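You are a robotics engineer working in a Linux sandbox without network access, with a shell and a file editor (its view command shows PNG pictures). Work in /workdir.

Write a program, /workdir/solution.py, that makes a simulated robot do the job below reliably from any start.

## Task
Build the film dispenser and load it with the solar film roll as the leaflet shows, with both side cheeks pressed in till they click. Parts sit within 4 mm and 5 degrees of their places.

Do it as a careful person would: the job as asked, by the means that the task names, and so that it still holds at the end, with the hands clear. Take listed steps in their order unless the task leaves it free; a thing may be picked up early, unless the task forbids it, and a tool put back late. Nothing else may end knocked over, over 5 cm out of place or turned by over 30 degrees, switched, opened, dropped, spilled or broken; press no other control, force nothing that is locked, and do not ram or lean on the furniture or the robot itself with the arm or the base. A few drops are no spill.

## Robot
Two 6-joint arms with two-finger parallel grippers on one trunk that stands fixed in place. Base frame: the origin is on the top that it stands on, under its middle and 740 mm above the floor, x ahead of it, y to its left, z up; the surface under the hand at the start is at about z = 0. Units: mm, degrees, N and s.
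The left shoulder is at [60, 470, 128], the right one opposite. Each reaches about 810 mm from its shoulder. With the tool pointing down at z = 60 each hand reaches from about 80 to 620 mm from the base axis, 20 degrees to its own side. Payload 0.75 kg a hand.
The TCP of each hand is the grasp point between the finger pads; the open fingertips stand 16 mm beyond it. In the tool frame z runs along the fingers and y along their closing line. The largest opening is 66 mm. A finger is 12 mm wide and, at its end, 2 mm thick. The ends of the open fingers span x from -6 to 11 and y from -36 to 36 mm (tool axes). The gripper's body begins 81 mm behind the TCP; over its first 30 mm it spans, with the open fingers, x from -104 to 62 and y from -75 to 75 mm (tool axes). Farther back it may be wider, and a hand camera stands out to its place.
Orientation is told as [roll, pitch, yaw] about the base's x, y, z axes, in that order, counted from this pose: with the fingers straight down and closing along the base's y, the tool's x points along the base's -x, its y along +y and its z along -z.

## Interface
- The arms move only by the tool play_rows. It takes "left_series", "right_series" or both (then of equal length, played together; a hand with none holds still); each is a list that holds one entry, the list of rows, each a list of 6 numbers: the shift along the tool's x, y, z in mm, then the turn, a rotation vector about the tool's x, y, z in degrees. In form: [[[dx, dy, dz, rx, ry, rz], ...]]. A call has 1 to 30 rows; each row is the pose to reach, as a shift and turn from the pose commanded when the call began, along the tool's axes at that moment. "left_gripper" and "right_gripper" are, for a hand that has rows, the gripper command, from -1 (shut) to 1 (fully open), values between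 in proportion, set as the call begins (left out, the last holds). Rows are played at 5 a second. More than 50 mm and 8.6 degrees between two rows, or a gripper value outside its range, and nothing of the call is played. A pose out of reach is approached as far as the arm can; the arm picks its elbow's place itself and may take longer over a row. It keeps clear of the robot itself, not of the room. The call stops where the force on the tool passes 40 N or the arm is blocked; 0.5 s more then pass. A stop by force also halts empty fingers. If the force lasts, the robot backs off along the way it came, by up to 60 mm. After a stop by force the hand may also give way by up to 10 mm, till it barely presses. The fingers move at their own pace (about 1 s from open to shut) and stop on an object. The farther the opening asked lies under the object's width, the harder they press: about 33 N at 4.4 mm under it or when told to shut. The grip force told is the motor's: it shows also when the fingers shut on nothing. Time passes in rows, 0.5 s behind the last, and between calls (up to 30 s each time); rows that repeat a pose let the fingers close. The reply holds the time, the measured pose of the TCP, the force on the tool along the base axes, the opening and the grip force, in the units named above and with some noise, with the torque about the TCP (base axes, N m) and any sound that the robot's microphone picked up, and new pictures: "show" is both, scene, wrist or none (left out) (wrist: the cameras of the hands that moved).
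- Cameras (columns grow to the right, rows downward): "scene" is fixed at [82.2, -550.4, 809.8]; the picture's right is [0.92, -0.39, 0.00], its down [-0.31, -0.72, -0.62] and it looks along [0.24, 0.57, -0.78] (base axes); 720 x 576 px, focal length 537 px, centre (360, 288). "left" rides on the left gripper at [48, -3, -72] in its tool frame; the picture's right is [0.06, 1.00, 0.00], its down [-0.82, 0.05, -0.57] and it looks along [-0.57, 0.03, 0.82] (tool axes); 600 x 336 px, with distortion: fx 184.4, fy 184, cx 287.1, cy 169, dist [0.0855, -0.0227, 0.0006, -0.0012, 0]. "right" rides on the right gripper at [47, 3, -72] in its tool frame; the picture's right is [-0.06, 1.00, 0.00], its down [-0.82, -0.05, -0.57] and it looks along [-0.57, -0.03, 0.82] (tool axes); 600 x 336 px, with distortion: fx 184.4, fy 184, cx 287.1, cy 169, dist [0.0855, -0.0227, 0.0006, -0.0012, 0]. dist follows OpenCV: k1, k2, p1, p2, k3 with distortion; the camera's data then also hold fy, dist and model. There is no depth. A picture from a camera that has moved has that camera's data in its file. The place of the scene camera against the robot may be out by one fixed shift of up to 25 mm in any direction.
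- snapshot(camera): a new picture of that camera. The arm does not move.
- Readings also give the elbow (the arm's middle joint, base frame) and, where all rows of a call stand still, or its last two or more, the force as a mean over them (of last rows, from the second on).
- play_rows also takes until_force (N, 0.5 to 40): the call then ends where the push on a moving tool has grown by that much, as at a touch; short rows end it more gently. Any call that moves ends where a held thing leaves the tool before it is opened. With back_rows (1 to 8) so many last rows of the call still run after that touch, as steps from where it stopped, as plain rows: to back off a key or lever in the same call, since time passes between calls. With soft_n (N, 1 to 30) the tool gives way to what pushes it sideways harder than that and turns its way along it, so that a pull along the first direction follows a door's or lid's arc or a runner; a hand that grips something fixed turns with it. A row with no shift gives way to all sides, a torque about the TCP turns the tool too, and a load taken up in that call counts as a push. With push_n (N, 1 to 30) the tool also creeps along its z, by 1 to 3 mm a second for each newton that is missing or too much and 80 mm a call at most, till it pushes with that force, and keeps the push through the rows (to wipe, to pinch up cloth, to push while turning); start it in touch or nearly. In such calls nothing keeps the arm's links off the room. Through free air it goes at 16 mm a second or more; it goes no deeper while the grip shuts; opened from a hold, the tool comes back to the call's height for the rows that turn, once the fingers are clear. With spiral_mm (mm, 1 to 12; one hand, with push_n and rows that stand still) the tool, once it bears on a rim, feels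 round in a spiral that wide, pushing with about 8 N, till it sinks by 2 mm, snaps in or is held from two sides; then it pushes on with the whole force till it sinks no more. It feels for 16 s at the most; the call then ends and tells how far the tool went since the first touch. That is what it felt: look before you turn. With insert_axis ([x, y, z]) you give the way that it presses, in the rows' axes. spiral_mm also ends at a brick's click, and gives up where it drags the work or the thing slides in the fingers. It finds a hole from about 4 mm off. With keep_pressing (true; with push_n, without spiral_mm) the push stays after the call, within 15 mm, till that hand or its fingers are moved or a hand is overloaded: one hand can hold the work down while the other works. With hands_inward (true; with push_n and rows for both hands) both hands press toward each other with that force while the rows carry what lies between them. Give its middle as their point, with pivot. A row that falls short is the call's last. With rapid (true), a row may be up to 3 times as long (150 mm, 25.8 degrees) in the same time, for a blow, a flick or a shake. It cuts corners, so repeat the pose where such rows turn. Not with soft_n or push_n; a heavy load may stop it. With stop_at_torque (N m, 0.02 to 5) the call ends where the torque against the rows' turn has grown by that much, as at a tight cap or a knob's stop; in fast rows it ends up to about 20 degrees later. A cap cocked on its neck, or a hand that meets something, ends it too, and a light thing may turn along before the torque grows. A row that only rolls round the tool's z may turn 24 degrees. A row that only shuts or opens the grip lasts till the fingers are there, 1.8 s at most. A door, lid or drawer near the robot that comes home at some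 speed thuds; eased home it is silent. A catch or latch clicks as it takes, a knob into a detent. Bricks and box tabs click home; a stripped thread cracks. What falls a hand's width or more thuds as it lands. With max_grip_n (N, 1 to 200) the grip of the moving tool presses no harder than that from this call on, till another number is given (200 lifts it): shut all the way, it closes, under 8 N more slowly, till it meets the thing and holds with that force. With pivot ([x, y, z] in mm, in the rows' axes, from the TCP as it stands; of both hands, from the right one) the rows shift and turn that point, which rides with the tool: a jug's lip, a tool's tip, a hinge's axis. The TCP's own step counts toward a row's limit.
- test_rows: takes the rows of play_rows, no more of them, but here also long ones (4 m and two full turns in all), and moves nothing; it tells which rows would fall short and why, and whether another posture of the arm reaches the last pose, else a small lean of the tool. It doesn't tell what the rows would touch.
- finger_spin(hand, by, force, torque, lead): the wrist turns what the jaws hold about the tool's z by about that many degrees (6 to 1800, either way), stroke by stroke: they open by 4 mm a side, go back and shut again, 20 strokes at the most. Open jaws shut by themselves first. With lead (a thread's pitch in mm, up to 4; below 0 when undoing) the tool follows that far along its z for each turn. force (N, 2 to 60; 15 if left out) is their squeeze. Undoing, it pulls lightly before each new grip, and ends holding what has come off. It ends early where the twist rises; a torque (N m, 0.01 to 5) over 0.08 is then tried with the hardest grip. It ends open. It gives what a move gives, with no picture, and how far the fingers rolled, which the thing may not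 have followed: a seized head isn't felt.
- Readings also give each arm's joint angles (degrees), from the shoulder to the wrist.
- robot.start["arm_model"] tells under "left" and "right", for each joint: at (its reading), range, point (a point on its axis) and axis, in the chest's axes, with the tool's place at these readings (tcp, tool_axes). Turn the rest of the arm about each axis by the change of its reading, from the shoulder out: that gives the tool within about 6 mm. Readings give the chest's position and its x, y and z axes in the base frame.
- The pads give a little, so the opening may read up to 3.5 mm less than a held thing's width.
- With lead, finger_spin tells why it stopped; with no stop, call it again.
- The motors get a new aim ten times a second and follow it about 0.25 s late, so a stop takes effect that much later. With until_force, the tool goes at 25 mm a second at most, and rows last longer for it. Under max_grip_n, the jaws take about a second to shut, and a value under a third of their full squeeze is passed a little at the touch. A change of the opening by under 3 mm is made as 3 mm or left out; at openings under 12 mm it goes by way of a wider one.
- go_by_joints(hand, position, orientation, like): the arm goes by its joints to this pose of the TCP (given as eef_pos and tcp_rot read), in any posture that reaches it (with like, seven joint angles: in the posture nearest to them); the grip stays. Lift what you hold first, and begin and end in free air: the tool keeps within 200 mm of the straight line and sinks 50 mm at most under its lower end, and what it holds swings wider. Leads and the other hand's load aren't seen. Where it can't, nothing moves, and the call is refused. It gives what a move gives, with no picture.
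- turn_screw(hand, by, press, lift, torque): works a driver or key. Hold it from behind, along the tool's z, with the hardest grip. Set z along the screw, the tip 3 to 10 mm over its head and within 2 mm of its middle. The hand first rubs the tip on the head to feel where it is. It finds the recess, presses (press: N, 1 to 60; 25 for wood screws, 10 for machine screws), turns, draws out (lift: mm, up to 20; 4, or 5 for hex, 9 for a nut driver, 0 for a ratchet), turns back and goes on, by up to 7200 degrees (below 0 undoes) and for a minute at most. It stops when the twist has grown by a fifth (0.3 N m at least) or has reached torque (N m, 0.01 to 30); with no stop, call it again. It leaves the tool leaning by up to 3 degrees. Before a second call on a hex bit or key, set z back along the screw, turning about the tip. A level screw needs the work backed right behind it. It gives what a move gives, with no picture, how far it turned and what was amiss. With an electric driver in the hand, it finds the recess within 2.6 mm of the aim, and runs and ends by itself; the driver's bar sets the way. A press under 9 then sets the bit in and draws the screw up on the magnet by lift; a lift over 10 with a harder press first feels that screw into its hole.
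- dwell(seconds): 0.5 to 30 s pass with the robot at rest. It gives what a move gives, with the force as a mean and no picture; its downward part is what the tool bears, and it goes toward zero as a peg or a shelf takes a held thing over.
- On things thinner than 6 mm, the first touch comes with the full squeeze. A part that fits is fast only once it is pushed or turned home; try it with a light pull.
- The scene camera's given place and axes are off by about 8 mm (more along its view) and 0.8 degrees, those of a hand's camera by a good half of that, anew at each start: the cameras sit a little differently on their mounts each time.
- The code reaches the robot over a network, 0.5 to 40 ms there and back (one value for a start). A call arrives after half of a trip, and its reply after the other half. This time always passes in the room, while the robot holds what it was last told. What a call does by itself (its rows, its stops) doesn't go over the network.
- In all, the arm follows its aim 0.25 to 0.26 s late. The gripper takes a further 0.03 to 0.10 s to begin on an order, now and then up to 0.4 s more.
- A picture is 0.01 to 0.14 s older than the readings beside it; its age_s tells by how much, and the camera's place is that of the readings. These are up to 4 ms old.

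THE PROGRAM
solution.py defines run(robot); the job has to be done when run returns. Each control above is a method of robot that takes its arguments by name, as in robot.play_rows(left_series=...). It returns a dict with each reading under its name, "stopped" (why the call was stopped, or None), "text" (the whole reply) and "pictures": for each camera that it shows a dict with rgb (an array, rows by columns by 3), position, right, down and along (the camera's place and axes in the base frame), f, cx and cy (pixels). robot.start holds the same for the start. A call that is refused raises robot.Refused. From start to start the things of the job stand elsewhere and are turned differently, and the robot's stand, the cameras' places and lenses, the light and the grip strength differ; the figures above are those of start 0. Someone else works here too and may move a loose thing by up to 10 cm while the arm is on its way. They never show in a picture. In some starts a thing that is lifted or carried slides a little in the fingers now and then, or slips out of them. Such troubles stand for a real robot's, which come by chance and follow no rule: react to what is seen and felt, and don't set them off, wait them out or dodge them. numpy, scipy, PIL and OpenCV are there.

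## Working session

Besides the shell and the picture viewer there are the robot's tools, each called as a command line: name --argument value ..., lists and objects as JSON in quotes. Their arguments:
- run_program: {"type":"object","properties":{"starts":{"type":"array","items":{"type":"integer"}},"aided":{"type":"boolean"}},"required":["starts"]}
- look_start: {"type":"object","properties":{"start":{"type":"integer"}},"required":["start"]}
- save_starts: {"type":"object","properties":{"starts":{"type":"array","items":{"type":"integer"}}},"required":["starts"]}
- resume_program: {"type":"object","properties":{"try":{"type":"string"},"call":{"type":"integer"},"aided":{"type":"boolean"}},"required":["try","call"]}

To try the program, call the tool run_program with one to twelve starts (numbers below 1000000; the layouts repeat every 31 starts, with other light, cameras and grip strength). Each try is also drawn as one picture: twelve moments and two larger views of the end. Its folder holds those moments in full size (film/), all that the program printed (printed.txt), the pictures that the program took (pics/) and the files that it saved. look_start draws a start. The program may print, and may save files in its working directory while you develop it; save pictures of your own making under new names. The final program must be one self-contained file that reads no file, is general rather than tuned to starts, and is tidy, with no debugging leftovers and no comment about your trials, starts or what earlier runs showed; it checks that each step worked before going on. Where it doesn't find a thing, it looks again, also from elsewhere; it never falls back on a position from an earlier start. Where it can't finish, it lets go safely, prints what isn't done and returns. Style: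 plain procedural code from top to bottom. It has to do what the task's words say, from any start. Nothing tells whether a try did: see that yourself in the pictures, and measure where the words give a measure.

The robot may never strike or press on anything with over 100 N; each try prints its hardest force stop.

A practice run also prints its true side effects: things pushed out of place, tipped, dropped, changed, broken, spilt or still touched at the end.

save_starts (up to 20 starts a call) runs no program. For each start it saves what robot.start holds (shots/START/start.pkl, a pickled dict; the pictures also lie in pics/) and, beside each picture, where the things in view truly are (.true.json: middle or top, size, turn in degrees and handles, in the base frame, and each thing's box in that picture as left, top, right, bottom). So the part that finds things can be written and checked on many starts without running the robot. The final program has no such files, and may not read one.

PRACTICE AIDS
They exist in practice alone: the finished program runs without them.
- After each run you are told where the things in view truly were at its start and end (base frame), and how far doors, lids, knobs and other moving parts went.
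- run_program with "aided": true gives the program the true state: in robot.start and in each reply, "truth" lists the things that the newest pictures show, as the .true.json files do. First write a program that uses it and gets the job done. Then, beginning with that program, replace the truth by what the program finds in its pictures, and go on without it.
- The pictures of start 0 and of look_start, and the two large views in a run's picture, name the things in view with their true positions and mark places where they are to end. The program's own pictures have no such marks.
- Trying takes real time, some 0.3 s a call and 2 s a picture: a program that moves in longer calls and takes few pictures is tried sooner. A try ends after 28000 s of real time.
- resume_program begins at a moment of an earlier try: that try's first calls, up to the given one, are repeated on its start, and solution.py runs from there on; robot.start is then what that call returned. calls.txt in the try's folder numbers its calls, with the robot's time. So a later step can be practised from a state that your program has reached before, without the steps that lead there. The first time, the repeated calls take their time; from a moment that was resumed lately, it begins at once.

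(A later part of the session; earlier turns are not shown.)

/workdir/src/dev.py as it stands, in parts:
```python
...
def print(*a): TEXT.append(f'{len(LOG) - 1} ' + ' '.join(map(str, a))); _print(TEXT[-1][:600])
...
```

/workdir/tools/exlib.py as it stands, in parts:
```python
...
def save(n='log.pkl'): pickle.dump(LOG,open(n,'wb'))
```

```bash
cd /workdir && ls runs/032_start200 runs/032_start200/film; cat runs/032_start200/printed.txt; grep -l "truly" -r runs/032_start200 | head
```

```text
runs/032_start200:
calls.txt
film
film.png
pics
printed.txt
solution.py

runs/032_start200/film:
00_0s.png
01_26s.png
02_82s.png
03_111s.png
04_176s.png
05_247s.png
06_344s.png
07_428s.png
08_599s.png
09_748s.png
10_972s.png
11_1034s.png
While fitting the carrying roller: the left hand was stopped: stopped in row 5 (left hand): the held thing left the tool; the commanded pose is now the measured one.
While fitting the guide roller: the left hand was stopped: stopped in row 6 (left hand): the held thing left the tool; the commanded pose is now the measured one.
The dispenser is built and loaded.
```

View /workdir/runs/032_start200/film.png

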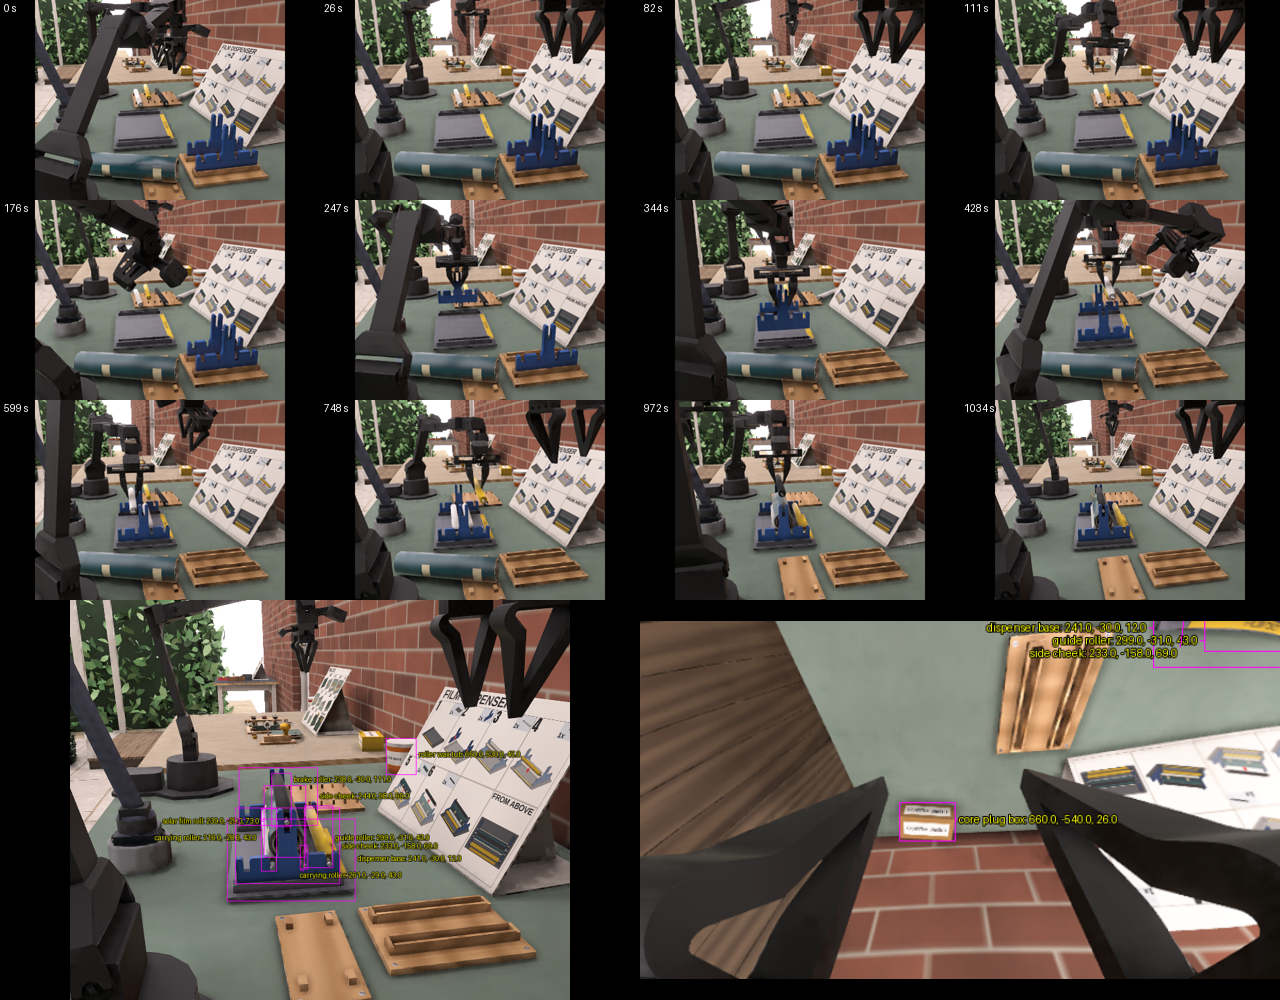

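```bash
cd /workdir/tools && cat > meas.py <<'EOF'
import numpy as np, sys
# base; carrying, guide, brake, carrying, film, cheek, cheek : x,y,z,yaw
D = {
200:[(241,-30,12,87),(261,-29,43,87),(299,-31,43,87),(238,-30,111,87),(216,-28,43,87),(239,-29,73,-93),(244,98,69,-93),(233,-158,69,-93)],
201:[(298,-184,12,-7),(297,-204,43,173),(291,-241,43,173),(298,-181,111,173),(300,-159,43,-7),(299,-182,74,173),(171,-166,69,173),(425,-197,69,-7)],
202:[(321,-77,12,-76),(302,-83,43,104),(265,-90,43,104),(324,-78,111,104),(346,-71,43,104),(324,-76,74,-76),(292,48,69,-76),(355,-200,69,-76)],
203:[(269,-50,12,-170),(273,-75,43,10),(260,6,43,-170),(271,-52,111,-170),(267,-30,43,10),(269,-53,73,10),(143,-75,69,10),(396,-30,69,-170)],
204:[(309,-25,12,-176),(309,-4,43,4),(306,33,43,5),(308,-27,111,-176),(310,-50,43,-176),(310,-27,73,-176),(437,-17,69,4),(182,-37,69,5)],
205:[(250,-70,12,4),(249,-45,43,-176),(253,-128,43,-176),(250,-68,111,-176),(249,-90,43,4),(249,-68,74,4),(377,-58,69,-176),(122,-77,69,4)],
206:[(338,-128,12,-86),(318,-129,43,94),(281,-132,43,-86),(340,-126,111,-86),(363,-124,43,-86),(340,-129,73,94),(350,-256,69,94),(330,0,69,-86)],
207:[(255,-68,12,11),(251,-43,43,11),(267,-123,43,-169),(254,-66,111,-169),(257,-88,43,-169),(254,-66,73,-169),(128,-89,69,-169),(380,-42,69,-169)],
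208:[(256,-196,12,-174),(260,-221,43,6),(248,-140,43,6),(255,-199,111,-173),(253,-176,43,6),(255,-199,73,6),(129,-213,69,7),(383,-184,69,6)],
209:[(308,116,12,-85),(332,117,43,95),(251,109,43,95),(311,115,112,95),(289,114,43,-85),(311,115,74,-85),(299,243,69,-85),(322,-12,69,-84)],
210:[(402,-114,12,108),(378,-122,43,-72),(456,-96,43,-72),(400,-114,111,108),(421,-107,43,-72),(400,-115,74,-72),(439,-237,69,-72),(360,7,69,-72)],
211:[(317,-20,12,-90),(297,-20,43,90),(261,-20,43,-90),(319,-21,111,90),(343,-22,43,-90),(320,-19,73,-90),(320,-148,69,90),(320,108,69,-90)],
}
car=[(0,2.6+s*22,42.8) for s in(-1,1)]; ch=[(s*128.3,2.6,69) for s in(-1,1)]
places=[car,[(0,2.6-60,42.8)],[(0,2.6,111.6)],car,[(0,2.6,73.7)],ch,ch]
for k,(b,*P) in D.items():
    a=np.radians(b[3]); R=np.array([[np.cos(a),np.sin(a)],[-np.sin(a),np.cos(a)]])
    out=[];ang=[];ax=[]
    for p,pl in zip(P,places):
        v=np.r_[R@(np.array(p[:2])-b[:2]),p[2]]
        d=min((v-np.array(q) for q in pl),key=np.linalg.norm); out.append(np.linalg.norm(d)); ax.append(d[0])
        ang.append(abs((p[3]-b[3]+90)%180-90))
    print(k,np.round(out,1),'along',np.round(ax,1),'deg',max(ang))
EOF
python3 meas.py; cd ..; python3 - <<'EOF'
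from PIL import Image
import glob
ims=[]
for s in range(200,212):
    f=sorted(glob.glob(f'runs/032_start{s}/film/11_*.png'))[0]
    ims.append(Image.open(f).convert('RGB').resize((450,360)))
W=Image.new('RGB',(1800,1080))
for i,im in enumerate(ims): W.paste(im,(450*(i%4),360*(i//4)))
W.save('view/ends032.png')
EOF
```

```text
200 [2.1 2.1 0.7 0.9 1.3 1.1 1.3] along [ 2.   2.  -0.2  0.7  0.9 -0.3  0.1] deg 0
201 [1.6 0.2 0.8 1.2 0.9 0.2 0.7] along [ 1.4 -0.  -0.4 -1.1  0.7  0.1 -0.7] deg 0
202 [1.3 1.  1.8 1.1 0.7 0.5 1. ] along [ 1.2 -0.9  1.7  0.2 -0.2 -0.  -0.7] deg 0
203 [0.8 1.1 1.8 1.6 0.9 0.2 0.3] along [ 0.4 -0.9 -1.6 -1.5  0.5  0.1 -0.2] deg 0
204 [2.1 1.3 1.5 0.9 1.2 1.7 0.9] along [-1.5 -1.1  1.1  0.7 -0.9  0.1 -0.8] deg 1
205 [0.9 1.3 0.9 2.4 1.1 0.9 0.7] along [ 0.7 -1.1  0.1 -2.4 -0.9 -0.8  0.1] deg 0
206 [0.8 0.3 2.  2.3 1.5 0.5 1.7] along [-0.4  0.  -1.9 -2.2  1.1  0.2  0.1] deg 0
207 [1.1 1.7 1.  2.  1.  1.1 1.1] along [ 0.8  1.3 -0.6 -1.9 -0.6 -0.4 -0.6] deg 0
208 [1.5 2.3 1.5 1.2 1.5 1.1 1.5] along [-1.4  2.1  1.3  0.9  1.3 -0.2  0.7] deg 1
209 [1.3 2.  1.4 0.5 1.3 1.1 0.5] along [1.1 2.  1.3 0.3 1.3 1.  0.4] deg 1
210 [0.8 0.7 1.1 1.2 0.6 0.2 0.2] along [-0.2  0.4  0.6  0.8 -0.3 -0.1 -0.2] deg 0
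211 [0.6 1.4 1.3 2.4 1.3 0.5 0.5] along [-0.  -0.   1.   2.  -1.  -0.3  0.3] deg 0
```

View /workdir/view/ends032.png

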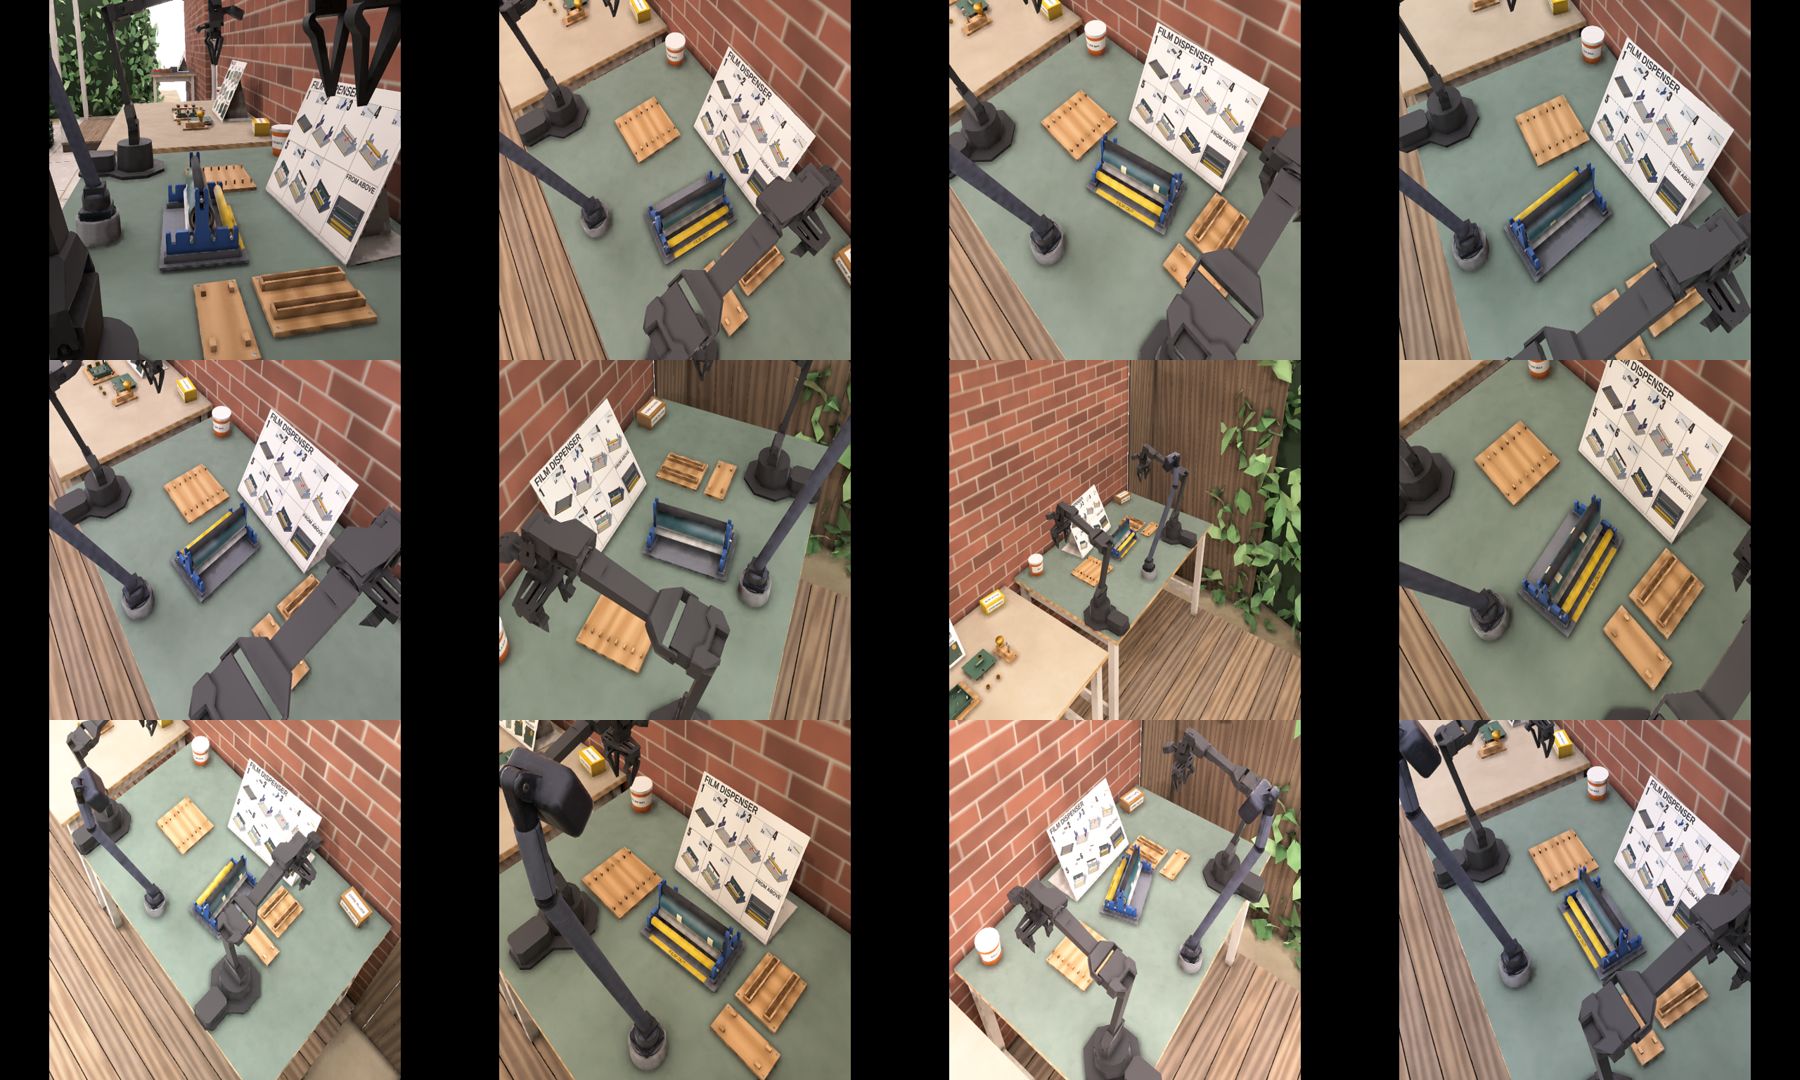

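run_program --starts '[212,213,214,215,216,217,218,219,220]'

```text
start 212: the program ran to its end; ended at 1024 s after 465 calls; force stops 0; side effects: none; picture: runs/033_start212/film.png
truly, at the start (base frame, mm): dispenser base middle [326.0, -50.0, 12.0], turned 4.0 degrees; carrying roller middle [61.0, 205.0, 11.0], turned 48.0 degrees; guide roller middle [313.0, 300.0, 20.0], turned -90.0 degrees; brake roller middle [368.0, 300.0, 20.0], turned -90.0 degrees; carrying roller middle [493.0, 352.0, 11.0], turned 105.0 degrees; solar film roll middle [432.0, -439.0, 27.0], turned 7.0 degrees; side cheek middle [405.0, -275.0, 69.0], turned -90.0 degrees; side cheek middle [405.0, -345.0, 69.0], turned -90.0 degrees; dispenser leaflet middle [613.0, -25.0, 133.0], turned -90.0 degrees
truly, at the end (base frame, mm): dispenser base middle [326.0, -51.0, 12.0], turned 4.0 degrees; carrying roller middle [325.0, -26.0, 43.0], turned 4.0 degrees; guide roller middle [331.0, -107.0, 43.0], turned -176.0 degrees; brake roller middle [325.0, -48.0, 111.0], turned -176.0 degrees; carrying roller middle [326.0, -71.0, 43.0], turned 4.0 degrees; solar film roll middle [327.0, -48.0, 74.0], turned 4.0 degrees; side cheek middle [198.0, -57.0, 69.0], turned -176.0 degrees; side cheek middle [454.0, -39.0, 69.0], turned -176.0 degrees; roller wax tub middle [650.0, 530.0, 45.0], turned -72.0 degrees; core plug box middle [660.0, -540.0, 26.0], turned -99.0 degrees
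While fitting the guide roller: the left hand was stopped: stopped in row 8 (left hand): the held thing left the tool; the commanded pose is now the measured one.
While fitting the guide roller: the right hand has no clear way.
The dispenser is built and loaded.

start 213: the program ran to its end; ended at 928 s after 437 calls; force stops 0; side effects: none; picture: runs/033_start213/film.png
truly, at the start (base frame, mm): dispenser base middle [327.0, -70.0, 12.0], turned 34.0 degrees; carrying roller middle [158.0, 247.0, 11.0], turned 62.0 degrees; guide roller middle [363.0, 250.0, 20.0], turned -90.0 degrees; brake roller middle [418.0, 250.0, 20.0], turned -90.0 degrees; carrying roller middle [564.0, 284.0, 16.0], turned -131.0 degrees; solar film roll middle [295.0, -380.0, 36.0], turned -90.0 degrees; side cheek middle [455.0, -325.0, 69.0], turned -90.0 degrees; side cheek middle [455.0, -395.0, 69.0], turned -90.0 degrees; dispenser leaflet middle [656.0, -83.0, 133.0], turned -86.0 degrees
truly, at the end (base frame, mm): dispenser base middle [327.0, -70.0, 12.0], turned 34.0 degrees; carrying roller middle [338.0, -87.0, 43.0], turned 34.0 degrees; guide roller middle [359.0, -119.0, 43.0], turned -146.0 degrees; brake roller middle [327.0, -68.0, 111.0], turned -146.0 degrees; carrying roller middle [313.0, -50.0, 43.0], turned -146.0 degrees; solar film roll middle [325.0, -69.0, 74.0], turned -146.0 degrees; side cheek middle [219.0, -139.0, 69.0], turned -146.0 degrees; side cheek middle [432.0, 3.0, 69.0], turned -146.0 degrees; roller wax tub middle [700.0, 480.0, 45.0], turned -72.0 degrees
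The dispenser is built and loaded.

start 214: the program ran to its end; ended at 930 s after 418 calls; force stops 0; side effects: none; picture: runs/033_start214/film.png
truly, at the start (base frame, mm): dispenser base middle [351.0, -105.0, 12.0], turned -88.0 degrees; carrying roller middle [308.0, 250.0, 20.0], turned -90.0 degrees; guide roller middle [185.0, 287.0, 11.0], turned -105.0 degrees; brake roller middle [418.0, 250.0, 20.0], turned -90.0 degrees; carrying roller middle [532.0, 283.0, 16.0], turned -62.0 degrees; solar film roll middle [153.0, -264.0, 27.0], turned 35.0 degrees; side cheek middle [455.0, -325.0, 69.0], turned -90.0 degrees; side cheek middle [455.0, -395.0, 69.0], turned -90.0 degrees; dispenser leaflet middle [667.0, -87.0, 133.0], turned -91.0 degrees
truly, at the end (base frame, mm): dispenser base middle [351.0, -105.0, 12.0], turned -88.0 degrees; carrying roller middle [376.0, -103.0, 43.0], turned 92.0 degrees; guide roller middle [293.0, -109.0, 43.0], turned 92.0 degrees; brake roller middle [354.0, -107.0, 111.0], turned -88.0 degrees; carrying roller middle [330.0, -105.0, 43.0], turned -88.0 degrees; solar film roll middle [353.0, -106.0, 73.0], turned 92.0 degrees; side cheek middle [348.0, 23.0, 69.0], turned -88.0 degrees; side cheek middle [358.0, -233.0, 69.0], turned 92.0 degrees; roller wax tub middle [700.0, 480.0, 45.0], turned -72.0 degrees
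While fitting the carrying roller: the carrying roller is not where it was.
The dispenser is built and loaded.

start 215: the program ran to its end; ended at 922 s after 400 calls; force stops 0; side effects: none; picture: runs/033_start215/film.png
truly, at the start (base frame, mm): dispenser base middle [322.0, -70.0, 12.0], turned -87.0 degrees; carrying roller middle [180.0, 265.0, 11.0], turned 87.0 degrees; guide roller middle [492.0, -60.0, 11.0], turned -94.0 degrees; brake roller middle [418.0, 250.0, 20.0], turned -90.0 degrees; carrying roller middle [473.0, 250.0, 20.0], turned -90.0 degrees; solar film roll middle [295.0, -380.0, 36.0], turned -90.0 degrees; side cheek middle [455.0, -325.0, 69.0], turned -90.0 degrees; side cheek middle [455.0, -395.0, 69.0], turned -90.0 degrees; dispenser leaflet middle [663.0, -48.0, 133.0], turned -89.0 degrees
truly, at the end (base frame, mm): dispenser base middle [322.0, -70.0, 12.0], turned -87.0 degrees; carrying roller middle [302.0, -69.0, 43.0], turned -87.0 degrees; guide roller middle [266.0, -74.0, 43.0], turned -87.0 degrees; brake roller middle [325.0, -72.0, 111.0], turned 93.0 degrees; carrying roller middle [347.0, -68.0, 43.0], turned 93.0 degrees; solar film roll middle [325.0, -70.0, 74.0], turned -87.0 degrees; side cheek middle [318.0, 58.0, 69.0], turned -87.0 degrees; side cheek middle [332.0, -198.0, 69.0], turned 93.0 degrees; roller wax tub middle [700.0, 480.0, 45.0], turned -72.0 degrees
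While fitting the carrying roller: the carrying roller is not where it was.
The dispenser is built and loaded.

start 216: the program ran to its end; ended at 950 s after 406 calls; force stops 0; side effects: none; picture: runs/033_start216/film.png
truly, at the start (base frame, mm): dispenser base middle [443.0, -27.0, 12.0], turned 90.0 degrees; carrying roller middle [265.0, 377.0, 11.0], turned 85.0 degrees; guide roller middle [363.0, 350.0, 20.0], turned -90.0 degrees; brake roller middle [418.0, 350.0, 20.0], turned -90.0 degrees; carrying roller middle [508.0, 277.0, 11.0], turned 88.0 degrees; solar film roll middle [221.0, -280.0, 34.0], turned 18.0 degrees; side cheek middle [455.0, -225.0, 69.0], turned -90.0 degrees; side cheek middle [455.0, -295.0, 69.0], turned -90.0 degrees; dispenser leaflet middle [663.0, 21.0, 133.0], turned -86.0 degrees
truly, at the end (base frame, mm): dispenser base middle [443.0, -27.0, 12.0], turned 90.0 degrees; carrying roller middle [463.0, -28.0, 43.0], turned -90.0 degrees; guide roller middle [500.0, -25.0, 43.0], turned -90.0 degrees; brake roller middle [441.0, -28.0, 111.0], turned 90.0 degrees; carrying roller middle [418.0, -25.0, 43.0], turned -90.0 degrees; solar film roll middle [440.0, -27.0, 73.0], turned 90.0 degrees; side cheek middle [439.0, -155.0, 69.0], turned -90.0 degrees; side cheek middle [441.0, 101.0, 69.0], turned -90.0 degrees; roller wax tub middle [700.0, 580.0, 45.0], turned -72.0 degrees
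While fitting the carrying roller: something is in the way of the left hand.
The dispenser is built and loaded.

start 217: the program ran to its end; ended at 856 s after 397 calls; force stops 0; side effects: none; picture: runs/033_start217/film.png
truly, at the start (base frame, mm): dispenser base middle [275.0, -67.0, 12.0], turned 173.0 degrees; carrying roller middle [218.0, 287.0, 11.0], turned -92.0 degrees; guide roller middle [313.0, 300.0, 20.0], turned -90.0 degrees; brake roller middle [368.0, 300.0, 20.0], turned -90.0 degrees; carrying roller middle [423.0, 300.0, 20.0], turned -90.0 degrees; solar film roll middle [178.0, -311.0, 34.0], turned 160.0 degrees; side cheek middle [405.0, -275.0, 69.0], turned -90.0 degrees; side cheek middle [405.0, -345.0, 69.0], turned -90.0 degrees; dispenser leaflet middle [597.0, -6.0, 133.0], turned -85.0 degrees
truly, at the end (base frame, mm): dispenser base middle [275.0, -67.0, 12.0], turned 173.0 degrees; carrying roller middle [277.0, -47.0, 43.0], turned 173.0 degrees; guide roller middle [283.0, -10.0, 43.0], turned -7.0 degrees; brake roller middle [275.0, -69.0, 111.0], turned 173.0 degrees; carrying roller middle [271.0, -91.0, 43.0], turned 173.0 degrees; solar film roll middle [273.0, -69.0, 74.0], turned 173.0 degrees; side cheek middle [401.0, -85.0, 69.0], turned -7.0 degrees; side cheek middle [147.0, -54.0, 69.0], turned -7.0 degrees; core plug box middle [660.0, -540.0, 26.0], turned -99.0 degrees
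The dispenser is built and loaded.

start 218: the program ran to its end; ended at 1021 s after 466 calls; force stops 0; side effects: none; picture: runs/033_start218/film.png
truly, at the start (base frame, mm): dispenser base middle [369.0, -68.0, 12.0], turned -86.0 degrees; carrying roller middle [151.0, 168.0, 11.0], turned -116.0 degrees; guide roller middle [363.0, 250.0, 20.0], turned -90.0 degrees; brake roller middle [418.0, 250.0, 20.0], turned -90.0 degrees; carrying roller middle [581.0, 291.0, 11.0], turned -104.0 degrees; solar film roll middle [295.0, -380.0, 36.0], turned -90.0 degrees; side cheek middle [455.0, -325.0, 69.0], turned -90.0 degrees; side cheek middle [455.0, -395.0, 69.0], turned -90.0 degrees; dispenser leaflet middle [667.0, -77.0, 133.0], turned -88.0 degrees
truly, at the end (base frame, mm): dispenser base middle [369.0, -68.0, 12.0], turned -86.0 degrees; carrying roller middle [394.0, -64.0, 43.0], turned -86.0 degrees; guide roller middle [313.0, -72.0, 43.0], turned 94.0 degrees; brake roller middle [373.0, -70.0, 111.0], turned -86.0 degrees; carrying roller middle [349.0, -70.0, 43.0], turned -86.0 degrees; solar film roll middle [372.0, -69.0, 73.0], turned -86.0 degrees; side cheek middle [364.0, 60.0, 69.0], turned 94.0 degrees; side cheek middle [380.0, -196.0, 69.0], turned 94.0 degrees; roller wax tub middle [700.0, 480.0, 45.0], turned -72.0 degrees
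While fitting the side cheek: something is in the way of the right hand.
While fitting the guide roller: the left hand was stopped: stopped in row 6 (left hand): the held thing left the tool; the commanded pose is now the measured one.
The dispenser is built and loaded.

start 219: the program ran to its end; ended at 881 s after 411 calls; force stops 0; side effects: none; picture: runs/033_start219/film.png
truly, at the start (base frame, mm): dispenser base middle [334.0, -65.0, 12.0], turned 20.0 degrees; carrying roller middle [146.0, 220.0, 11.0], turned -58.0 degrees; guide roller middle [363.0, 250.0, 20.0], turned -90.0 degrees; brake roller middle [418.0, 250.0, 20.0], turned -90.0 degrees; carrying roller middle [473.0, 250.0, 20.0], turned -90.0 degrees; solar film roll middle [295.0, -380.0, 36.0], turned -90.0 degrees; side cheek middle [455.0, -325.0, 69.0], turned -90.0 degrees; side cheek middle [455.0, -395.0, 69.0], turned -90.0 degrees; dispenser leaflet middle [654.0, -83.0, 133.0], turned -88.0 degrees
truly, at the end (base frame, mm): dispenser base middle [334.0, -65.0, 12.0], turned 20.0 degrees; carrying roller middle [325.0, -42.0, 43.0], turned 20.0 degrees; guide roller middle [354.0, -119.0, 43.0], turned 20.0 degrees; brake roller middle [334.0, -63.0, 111.0], turned -160.0 degrees; carrying roller middle [339.0, -85.0, 43.0], turned -160.0 degrees; solar film roll middle [334.0, -63.0, 73.0], turned -160.0 degrees; side cheek middle [454.0, -20.0, 69.0], turned -160.0 degrees; side cheek middle [213.0, -106.0, 69.0], turned -160.0 degrees; roller wax tub middle [700.0, 480.0, 45.0], turned -72.0 degrees
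The dispenser is built and loaded.

start 220: the program ran to its end; ended at 962 s after 417 calls; force stops 0; side effects: none; picture: runs/033_start220/film.png
truly, at the start (base frame, mm): dispenser base middle [210.0, 1.0, 12.0], turned 88.0 degrees; carrying roller middle [208.0, 350.0, 20.0], turned -90.0 degrees; guide roller middle [263.0, 350.0, 20.0], turned -90.0 degrees; brake roller middle [444.0, 310.0, 11.0], turned -91.0 degrees; carrying roller middle [373.0, 350.0, 20.0], turned -90.0 degrees; solar film roll middle [121.0, -264.0, 34.0], turned 7.0 degrees; side cheek middle [355.0, -225.0, 69.0], turned -90.0 degrees; side cheek middle [355.0, -295.0, 69.0], turned -90.0 degrees; dispenser leaflet middle [575.0, 16.0, 133.0], turned -91.0 degrees; roller wax tub middle [600.0, 580.0, 45.0], turned -72.0 degrees
truly, at the end (base frame, mm): dispenser base middle [210.0, 1.0, 12.0], turned 88.0 degrees; carrying roller middle [185.0, 0.0, 43.0], turned 88.0 degrees; guide roller middle [267.0, -1.0, 43.0], turned 88.0 degrees; brake roller middle [207.0, 1.0, 112.0], turned 88.0 degrees; carrying roller middle [229.0, 0.0, 43.0], turned 88.0 degrees; solar film roll middle [207.0, 2.0, 74.0], turned 88.0 degrees; side cheek middle [203.0, -127.0, 69.0], turned -92.0 degrees; side cheek middle [211.0, 129.0, 69.0], turned -92.0 degrees; roller wax tub middle [600.0, 580.0, 45.0], turned -72.0 degrees; core plug box middle [610.0, -490.0, 26.0], turned -99.0 degrees
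While fitting the brake roller: the brake roller is not where it was.
The dispenser is built and loaded.
```

run_program --starts '[221,222,223,224,225,226,227,228,229,230]'

```text
start 221: the program ran to its end; ended at 904 s after 391 calls; force stops 0; side effects: none; picture: runs/034_start221/film.png
truly, at the start (base frame, mm): dispenser base middle [374.0, -94.0, 12.0], turned -96.0 degrees; carrying roller middle [154.0, 234.0, 11.0], turned 99.0 degrees; guide roller middle [363.0, 250.0, 20.0], turned -90.0 degrees; brake roller middle [418.0, 250.0, 20.0], turned -90.0 degrees; carrying roller middle [473.0, 250.0, 20.0], turned -90.0 degrees; solar film roll middle [512.0, -471.0, 27.0], turned -9.0 degrees; side cheek middle [455.0, -325.0, 69.0], turned -90.0 degrees; side cheek middle [455.0, -395.0, 69.0], turned -90.0 degrees; dispenser leaflet middle [635.0, 12.0, 133.0], turned -79.0 degrees
truly, at the end (base frame, mm): dispenser base middle [374.0, -94.0, 12.0], turned -96.0 degrees; carrying roller middle [354.0, -91.0, 43.0], turned 84.0 degrees; guide roller middle [317.0, -89.0, 43.0], turned 84.0 degrees; brake roller middle [377.0, -94.0, 111.0], turned -96.0 degrees; carrying roller middle [399.0, -96.0, 43.0], turned -96.0 degrees; solar film roll middle [377.0, -92.0, 73.0], turned 84.0 degrees; side cheek middle [390.0, 33.0, 69.0], turned -96.0 degrees; side cheek middle [364.0, -222.0, 69.0], turned 84.0 degrees; roller wax tub middle [700.0, 480.0, 45.0], turned -72.0 degrees
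The dispenser is built and loaded.

start 222: the program ran to its end; ended at 884 s after 391 calls; force stops 0; side effects: none; picture: runs/034_start222/film.png
truly, at the start (base frame, mm): dispenser base middle [363.0, -102.0, 12.0], turned -84.0 degrees; carrying roller middle [184.0, 156.0, 11.0], turned 93.0 degrees; guide roller middle [363.0, 250.0, 20.0], turned -90.0 degrees; brake roller middle [418.0, 250.0, 20.0], turned -90.0 degrees; carrying roller middle [547.0, 282.0, 11.0], turned 101.0 degrees; solar film roll middle [126.0, -153.0, 27.0], turned 108.0 degrees; side cheek middle [455.0, -325.0, 69.0], turned -90.0 degrees; side cheek middle [455.0, -395.0, 69.0], turned -90.0 degrees; dispenser leaflet middle [664.0, -103.0, 133.0], turned -92.0 degrees
truly, at the end (base frame, mm): dispenser base middle [363.0, -102.0, 12.0], turned -84.0 degrees; carrying roller middle [388.0, -99.0, 43.0], turned 97.0 degrees; guide roller middle [306.0, -108.0, 43.0], turned 97.0 degrees; brake roller middle [366.0, -101.0, 111.0], turned -84.0 degrees; carrying roller middle [343.0, -106.0, 43.0], turned 96.0 degrees; solar film roll middle [365.0, -103.0, 73.0], turned -83.0 degrees; side cheek middle [351.0, 25.0, 69.0], turned -83.0 degrees; side cheek middle [380.0, -229.0, 69.0], turned 96.0 degrees; roller wax tub middle [700.0, 480.0, 45.0], turned -72.0 degrees
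The dispenser is built and loaded.

start 223: the program ran to its end; ended at 984 s after 443 calls; force stops 0; side effects: none; picture: runs/034_start223/film.png
truly, at the start (base frame, mm): dispenser base middle [412.0, -75.0, 12.0], turned -86.0 degrees; carrying roller middle [193.0, 128.0, 11.0], turned -76.0 degrees; guide roller middle [363.0, 250.0, 20.0], turned -90.0 degrees; brake roller middle [418.0, 250.0, 20.0], turned -90.0 degrees; carrying roller middle [522.0, 305.0, 16.0], turned 71.0 degrees; solar film roll middle [197.0, -350.0, 33.0], turned 175.0 degrees; side cheek middle [455.0, -325.0, 69.0], turned -90.0 degrees; side cheek middle [455.0, -395.0, 69.0], turned -90.0 degrees; core plug box middle [710.0, -590.0, 26.0], turned -99.0 degrees; dispenser leaflet middle [648.0, -110.0, 133.0], turned -91.0 degrees
truly, at the end (base frame, mm): dispenser base middle [412.0, -75.0, 12.0], turned -86.0 degrees; carrying roller middle [437.0, -71.0, 43.0], turned -86.0 degrees; guide roller middle [355.0, -79.0, 43.0], turned 94.0 degrees; brake roller middle [414.0, -73.0, 111.0], turned -86.0 degrees; carrying roller middle [392.0, -76.0, 43.0], turned 94.0 degrees; solar film roll middle [414.0, -74.0, 73.0], turned 94.0 degrees; side cheek middle [422.0, -203.0, 69.0], turned 94.0 degrees; side cheek middle [406.0, 53.0, 69.0], turned -86.0 degrees; roller wax tub middle [700.0, 480.0, 45.0], turned -72.0 degrees
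While fitting the carrying roller: the carrying roller was not seen to sit in its seat.
The dispenser is built and loaded.

start 224: the program ran to its end; ended at 862 s after 400 calls; force stops 0; side effects: none; picture: runs/034_start224/film.png
truly, at the start (base frame, mm): dispenser base middle [297.0, -133.0, 12.0], turned 161.0 degrees; carrying roller middle [258.0, 200.0, 20.0], turned -90.0 degrees; guide roller middle [313.0, 200.0, 20.0], turned -90.0 degrees; brake roller middle [368.0, 200.0, 20.0], turned -90.0 degrees; carrying roller middle [423.0, 200.0, 20.0], turned -90.0 degrees; solar film roll middle [245.0, -430.0, 36.0], turned -90.0 degrees; side cheek middle [405.0, -375.0, 69.0], turned -90.0 degrees; side cheek middle [405.0, -445.0, 69.0], turned -90.0 degrees; dispenser leaflet middle [609.0, -128.0, 133.0], turned -94.0 degrees
truly, at the end (base frame, mm): dispenser base middle [297.0, -133.0, 12.0], turned 161.0 degrees; carrying roller middle [302.0, -114.0, 43.0], turned 161.0 degrees; guide roller middle [314.0, -79.0, 43.0], turned 161.0 degrees; brake roller middle [297.0, -136.0, 112.0], turned -19.0 degrees; carrying roller middle [289.0, -156.0, 43.0], turned 161.0 degrees; solar film roll middle [296.0, -135.0, 74.0], turned -19.0 degrees; side cheek middle [175.0, -93.0, 69.0], turned -19.0 degrees; side cheek middle [417.0, -178.0, 69.0], turned 161.0 degrees; roller wax tub middle [650.0, 430.0, 45.0], turned -72.0 degrees; core plug box middle [660.0, -640.0, 26.0], turned -99.0 degrees
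The dispenser is built and loaded.

start 225: the program ran to its end; ended at 967 s after 417 calls; force stops 0; side effects: none; picture: runs/034_start225/film.png
truly, at the start (base frame, mm): dispenser base middle [331.0, -12.0, 12.0], turned -93.0 degrees; carrying roller middle [113.0, 101.0, 11.0], turned -93.0 degrees; guide roller middle [313.0, 300.0, 20.0], turned -90.0 degrees; brake roller middle [500.0, 301.0, 17.0], turned 0.0 degrees; carrying roller middle [471.0, 116.0, 11.0], turned 85.0 degrees; solar film roll middle [40.0, -211.0, 27.0], turned -81.0 degrees; side cheek middle [405.0, -275.0, 69.0], turned -90.0 degrees; side cheek middle [405.0, -345.0, 69.0], turned -90.0 degrees; dispenser leaflet middle [621.0, 2.0, 133.0], turned -89.0 degrees; roller wax tub middle [650.0, 530.0, 45.0], turned -72.0 degrees
truly, at the end (base frame, mm): dispenser base middle [331.0, -12.0, 12.0], turned -93.0 degrees; carrying roller middle [311.0, -10.0, 43.0], turned 87.0 degrees; guide roller middle [274.0, -9.0, 43.0], turned 87.0 degrees; brake roller middle [334.0, -13.0, 111.0], turned -93.0 degrees; carrying roller middle [356.0, -14.0, 43.0], turned -93.0 degrees; solar film roll middle [334.0, -13.0, 73.0], turned -93.0 degrees; side cheek middle [327.0, -140.0, 69.0], turned 87.0 degrees; side cheek middle [341.0, 115.0, 69.0], turned -93.0 degrees; roller wax tub middle [650.0, 530.0, 45.0], turned -72.0 degrees; core plug box middle [660.0, -540.0, 26.0], turned -99.0 degrees
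While fitting the carrying roller: the carrying roller is not where it was.
The dispenser is built and loaded.

start 226: the program ran to its end; ended at 1650 s after 626 calls; force stops 0; side effects: none; picture: runs/034_start226/film.png
truly, at the start (base frame, mm): dispenser base middle [305.0, -125.0, 12.0], turned 3.0 degrees; carrying roller middle [91.0, 190.0, 11.0], turned -93.0 degrees; guide roller middle [307.0, 3.0, 11.0], turned 179.0 degrees; brake roller middle [368.0, 200.0, 20.0], turned -90.0 degrees; carrying roller middle [551.0, 275.0, 11.0], turned 91.0 degrees; solar film roll middle [245.0, -430.0, 36.0], turned -90.0 degrees; side cheek middle [405.0, -375.0, 69.0], turned -90.0 degrees; side cheek middle [405.0, -445.0, 69.0], turned -90.0 degrees; dispenser leaflet middle [608.0, -101.0, 133.0], turned -86.0 degrees
truly, at the end (base frame, mm): dispenser base middle [305.0, -125.0, 12.0], turned 3.0 degrees; carrying roller middle [307.0, -144.0, 43.0], turned -177.0 degrees; guide roller middle [309.0, -182.0, 43.0], turned -177.0 degrees; brake roller middle [302.0, -62.0, 43.0], turned -177.0 degrees; carrying roller middle [305.0, -101.0, 43.0], turned -177.0 degrees; solar film roll middle [305.0, -123.0, 74.0], turned -177.0 degrees; side cheek middle [177.0, -128.0, 69.0], turned 3.0 degrees; side cheek middle [432.0, -116.0, 69.0], turned 3.0 degrees; roller wax tub middle [650.0, 430.0, 45.0], turned -72.0 degrees; core plug box middle [660.0, -640.0, 26.0], turned -99.0 degrees
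While fitting the guide roller: the guide roller is not where it was.
While fitting the brake roller: the brake roller was not seen to sit in its seat.
While fitting the brake roller: no hand can bring the brake roller to its seat.
While fitting the brake roller: no hand can bring the brake roller to its seat.
While fitting the brake roller: no hand can bring the brake roller to its seat.
While fitting the brake roller: no hand can bring the brake roller to its seat.
While fitting the brake roller: no hand can bring the brake roller to its seat.
While fitting the brake roller: no hand can bring the brake roller to its seat.
While fitting the brake roller: no hand can bring the brake roller to its seat.
While fitting the brake roller: the brake roller is not where it was.
While fitting the brake roller: the brake roller was not found.
While fitting the brake roller: the brake roller was not found.
While fitting the brake roller: the brake roller was not found.
Giving up, because the brake roller could not be fitted. Not fitted: brake roller.

start 227: the program ran to its end; ended at 862 s after 381 calls; force stops 0; side effects: none; picture: runs/034_start227/film.png
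truly, at the start (base frame, mm): dispenser base middle [328.0, -116.0, 12.0], turned 172.0 degrees; carrying roller middle [104.0, 244.0, 11.0], turned -113.0 degrees; guide roller middle [363.0, 250.0, 20.0], turned -90.0 degrees; brake roller middle [418.0, 250.0, 20.0], turned -90.0 degrees; carrying roller middle [528.0, 223.0, 11.0], turned -89.0 degrees; solar film roll middle [199.0, -334.0, 33.0], turned 167.0 degrees; side cheek middle [455.0, -325.0, 69.0], turned -90.0 degrees; side cheek middle [455.0, -395.0, 69.0], turned -90.0 degrees; dispenser leaflet middle [664.0, 33.0, 133.0], turned -91.0 degrees
truly, at the end (base frame, mm): dispenser base middle [328.0, -116.0, 12.0], turned 172.0 degrees; carrying roller middle [332.0, -96.0, 43.0], turned -8.0 degrees; guide roller middle [336.0, -60.0, 43.0], turned 172.0 degrees; brake roller middle [326.0, -119.0, 111.0], turned -8.0 degrees; carrying roller middle [326.0, -141.0, 43.0], turned -8.0 degrees; solar film roll middle [328.0, -119.0, 73.0], turned 172.0 degrees; side cheek middle [201.0, -101.0, 69.0], turned -8.0 degrees; side cheek middle [454.0, -136.0, 69.0], turned -8.0 degrees; roller wax tub middle [700.0, 480.0, 45.0], turned -72.0 degrees
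The dispenser is built and loaded.

start 228: the program ran to its end; ended at 894 s after 390 calls; force stops 0; side effects: none; picture: runs/034_start228/film.png
truly, at the start (base frame, mm): dispenser base middle [234.0, -96.0, 12.0], turned 173.0 degrees; carrying roller middle [100.0, 174.0, 11.0], turned -84.0 degrees; guide roller middle [313.0, 200.0, 20.0], turned -90.0 degrees; brake roller middle [368.0, 200.0, 20.0], turned -90.0 degrees; carrying roller middle [423.0, 200.0, 20.0], turned -90.0 degrees; solar film roll middle [301.0, -284.0, 27.0], turned 8.0 degrees; side cheek middle [405.0, -375.0, 69.0], turned -90.0 degrees; side cheek middle [405.0, -445.0, 69.0], turned -90.0 degrees; dispenser leaflet middle [555.0, -55.0, 133.0], turned -91.0 degrees
truly, at the end (base frame, mm): dispenser base middle [234.0, -96.0, 12.0], turned 173.0 degrees; carrying roller middle [232.0, -121.0, 43.0], turned -7.0 degrees; guide roller middle [239.0, -39.0, 43.0], turned 173.0 degrees; brake roller middle [233.0, -99.0, 111.0], turned 173.0 degrees; carrying roller middle [238.0, -77.0, 43.0], turned -7.0 degrees; solar film roll middle [235.0, -99.0, 74.0], turned 173.0 degrees; side cheek middle [107.0, -83.0, 69.0], turned -7.0 degrees; side cheek middle [361.0, -114.0, 69.0], turned -7.0 degrees; roller wax tub middle [650.0, 430.0, 45.0], turned -72.0 degrees; core plug box middle [660.0, -640.0, 26.0], turned -99.0 degrees
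The dispenser is built and loaded.

start 229: the program ran to its end; ended at 974 s after 410 calls; force stops 0; side effects: none; picture: runs/034_start229/film.png
truly, at the start (base frame, mm): dispenser base middle [260.0, -45.0, 12.0], turned -163.0 degrees; carrying roller middle [108.0, 220.0, 11.0], turned 150.0 degrees; guide roller middle [313.0, 300.0, 20.0], turned -90.0 degrees; brake roller middle [368.0, 300.0, 20.0], turned -90.0 degrees; carrying roller middle [552.0, 391.0, 11.0], turned -90.0 degrees; solar film roll middle [425.0, -446.0, 27.0], turned -6.0 degrees; side cheek middle [405.0, -275.0, 69.0], turned -90.0 degrees; side cheek middle [405.0, -345.0, 69.0], turned -90.0 degrees; dispenser leaflet middle [590.0, 16.0, 133.0], turned -84.0 degrees
truly, at the end (base frame, mm): dispenser base middle [260.0, -45.0, 12.0], turned -163.0 degrees; carrying roller middle [266.0, -69.0, 43.0], turned 17.0 degrees; guide roller middle [245.0, 11.0, 43.0], turned 17.0 degrees; brake roller middle [263.0, -46.0, 112.0], turned 17.0 degrees; carrying roller middle [253.0, -26.0, 43.0], turned -163.0 degrees; solar film roll middle [261.0, -47.0, 74.0], turned 17.0 degrees; side cheek middle [383.0, -9.0, 69.0], turned -163.0 degrees; side cheek middle [139.0, -85.0, 69.0], turned 17.0 degrees; roller wax tub middle [650.0, 530.0, 45.0], turned -72.0 degrees; core plug box middle [660.0, -540.0, 26.0], turned -99.0 degrees
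While fitting the carrying roller: the carrying roller is not where it was.
While fitting the film roll: the film roll is not where it was.
The dispenser is built and loaded.

start 230: the program ran to its end; ended at 1010 s after 417 calls; force stops 0; side effects: none; picture: runs/034_start230/film.png
truly, at the start (base frame, mm): dispenser base middle [246.0, -91.0, 12.0], turned -60.0 degrees; carrying roller middle [97.0, 263.0, 16.0], turned 144.0 degrees; guide roller middle [263.0, 250.0, 20.0], turned -90.0 degrees; brake roller middle [318.0, 250.0, 20.0], turned -90.0 degrees; carrying roller middle [373.0, 250.0, 20.0], turned -90.0 degrees; solar film roll middle [365.0, -512.0, 27.0], turned 177.0 degrees; side cheek middle [355.0, -325.0, 69.0], turned -90.0 degrees; side cheek middle [355.0, -395.0, 69.0], turned -90.0 degrees; dispenser leaflet middle [555.0, -68.0, 133.0], turned -87.0 degrees
truly, at the end (base frame, mm): dispenser base middle [246.0, -91.0, 12.0], turned -60.0 degrees; carrying roller middle [268.0, -79.0, 43.0], turned -60.0 degrees; guide roller middle [195.0, -118.0, 43.0], turned 120.0 degrees; brake roller middle [247.0, -89.0, 111.0], turned 120.0 degrees; carrying roller middle [228.0, -101.0, 43.0], turned 120.0 degrees; solar film roll middle [249.0, -91.0, 73.0], turned 120.0 degrees; side cheek middle [184.0, 21.0, 69.0], turned -60.0 degrees; side cheek middle [312.0, -201.0, 69.0], turned 120.0 degrees; roller wax tub middle [600.0, 480.0, 45.0], turned -72.0 degrees; core plug box middle [610.0, -590.0, 26.0], turned -99.0 degrees
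While fitting the film roll: the film roll is not where it was.
The dispenser is built and loaded.
```

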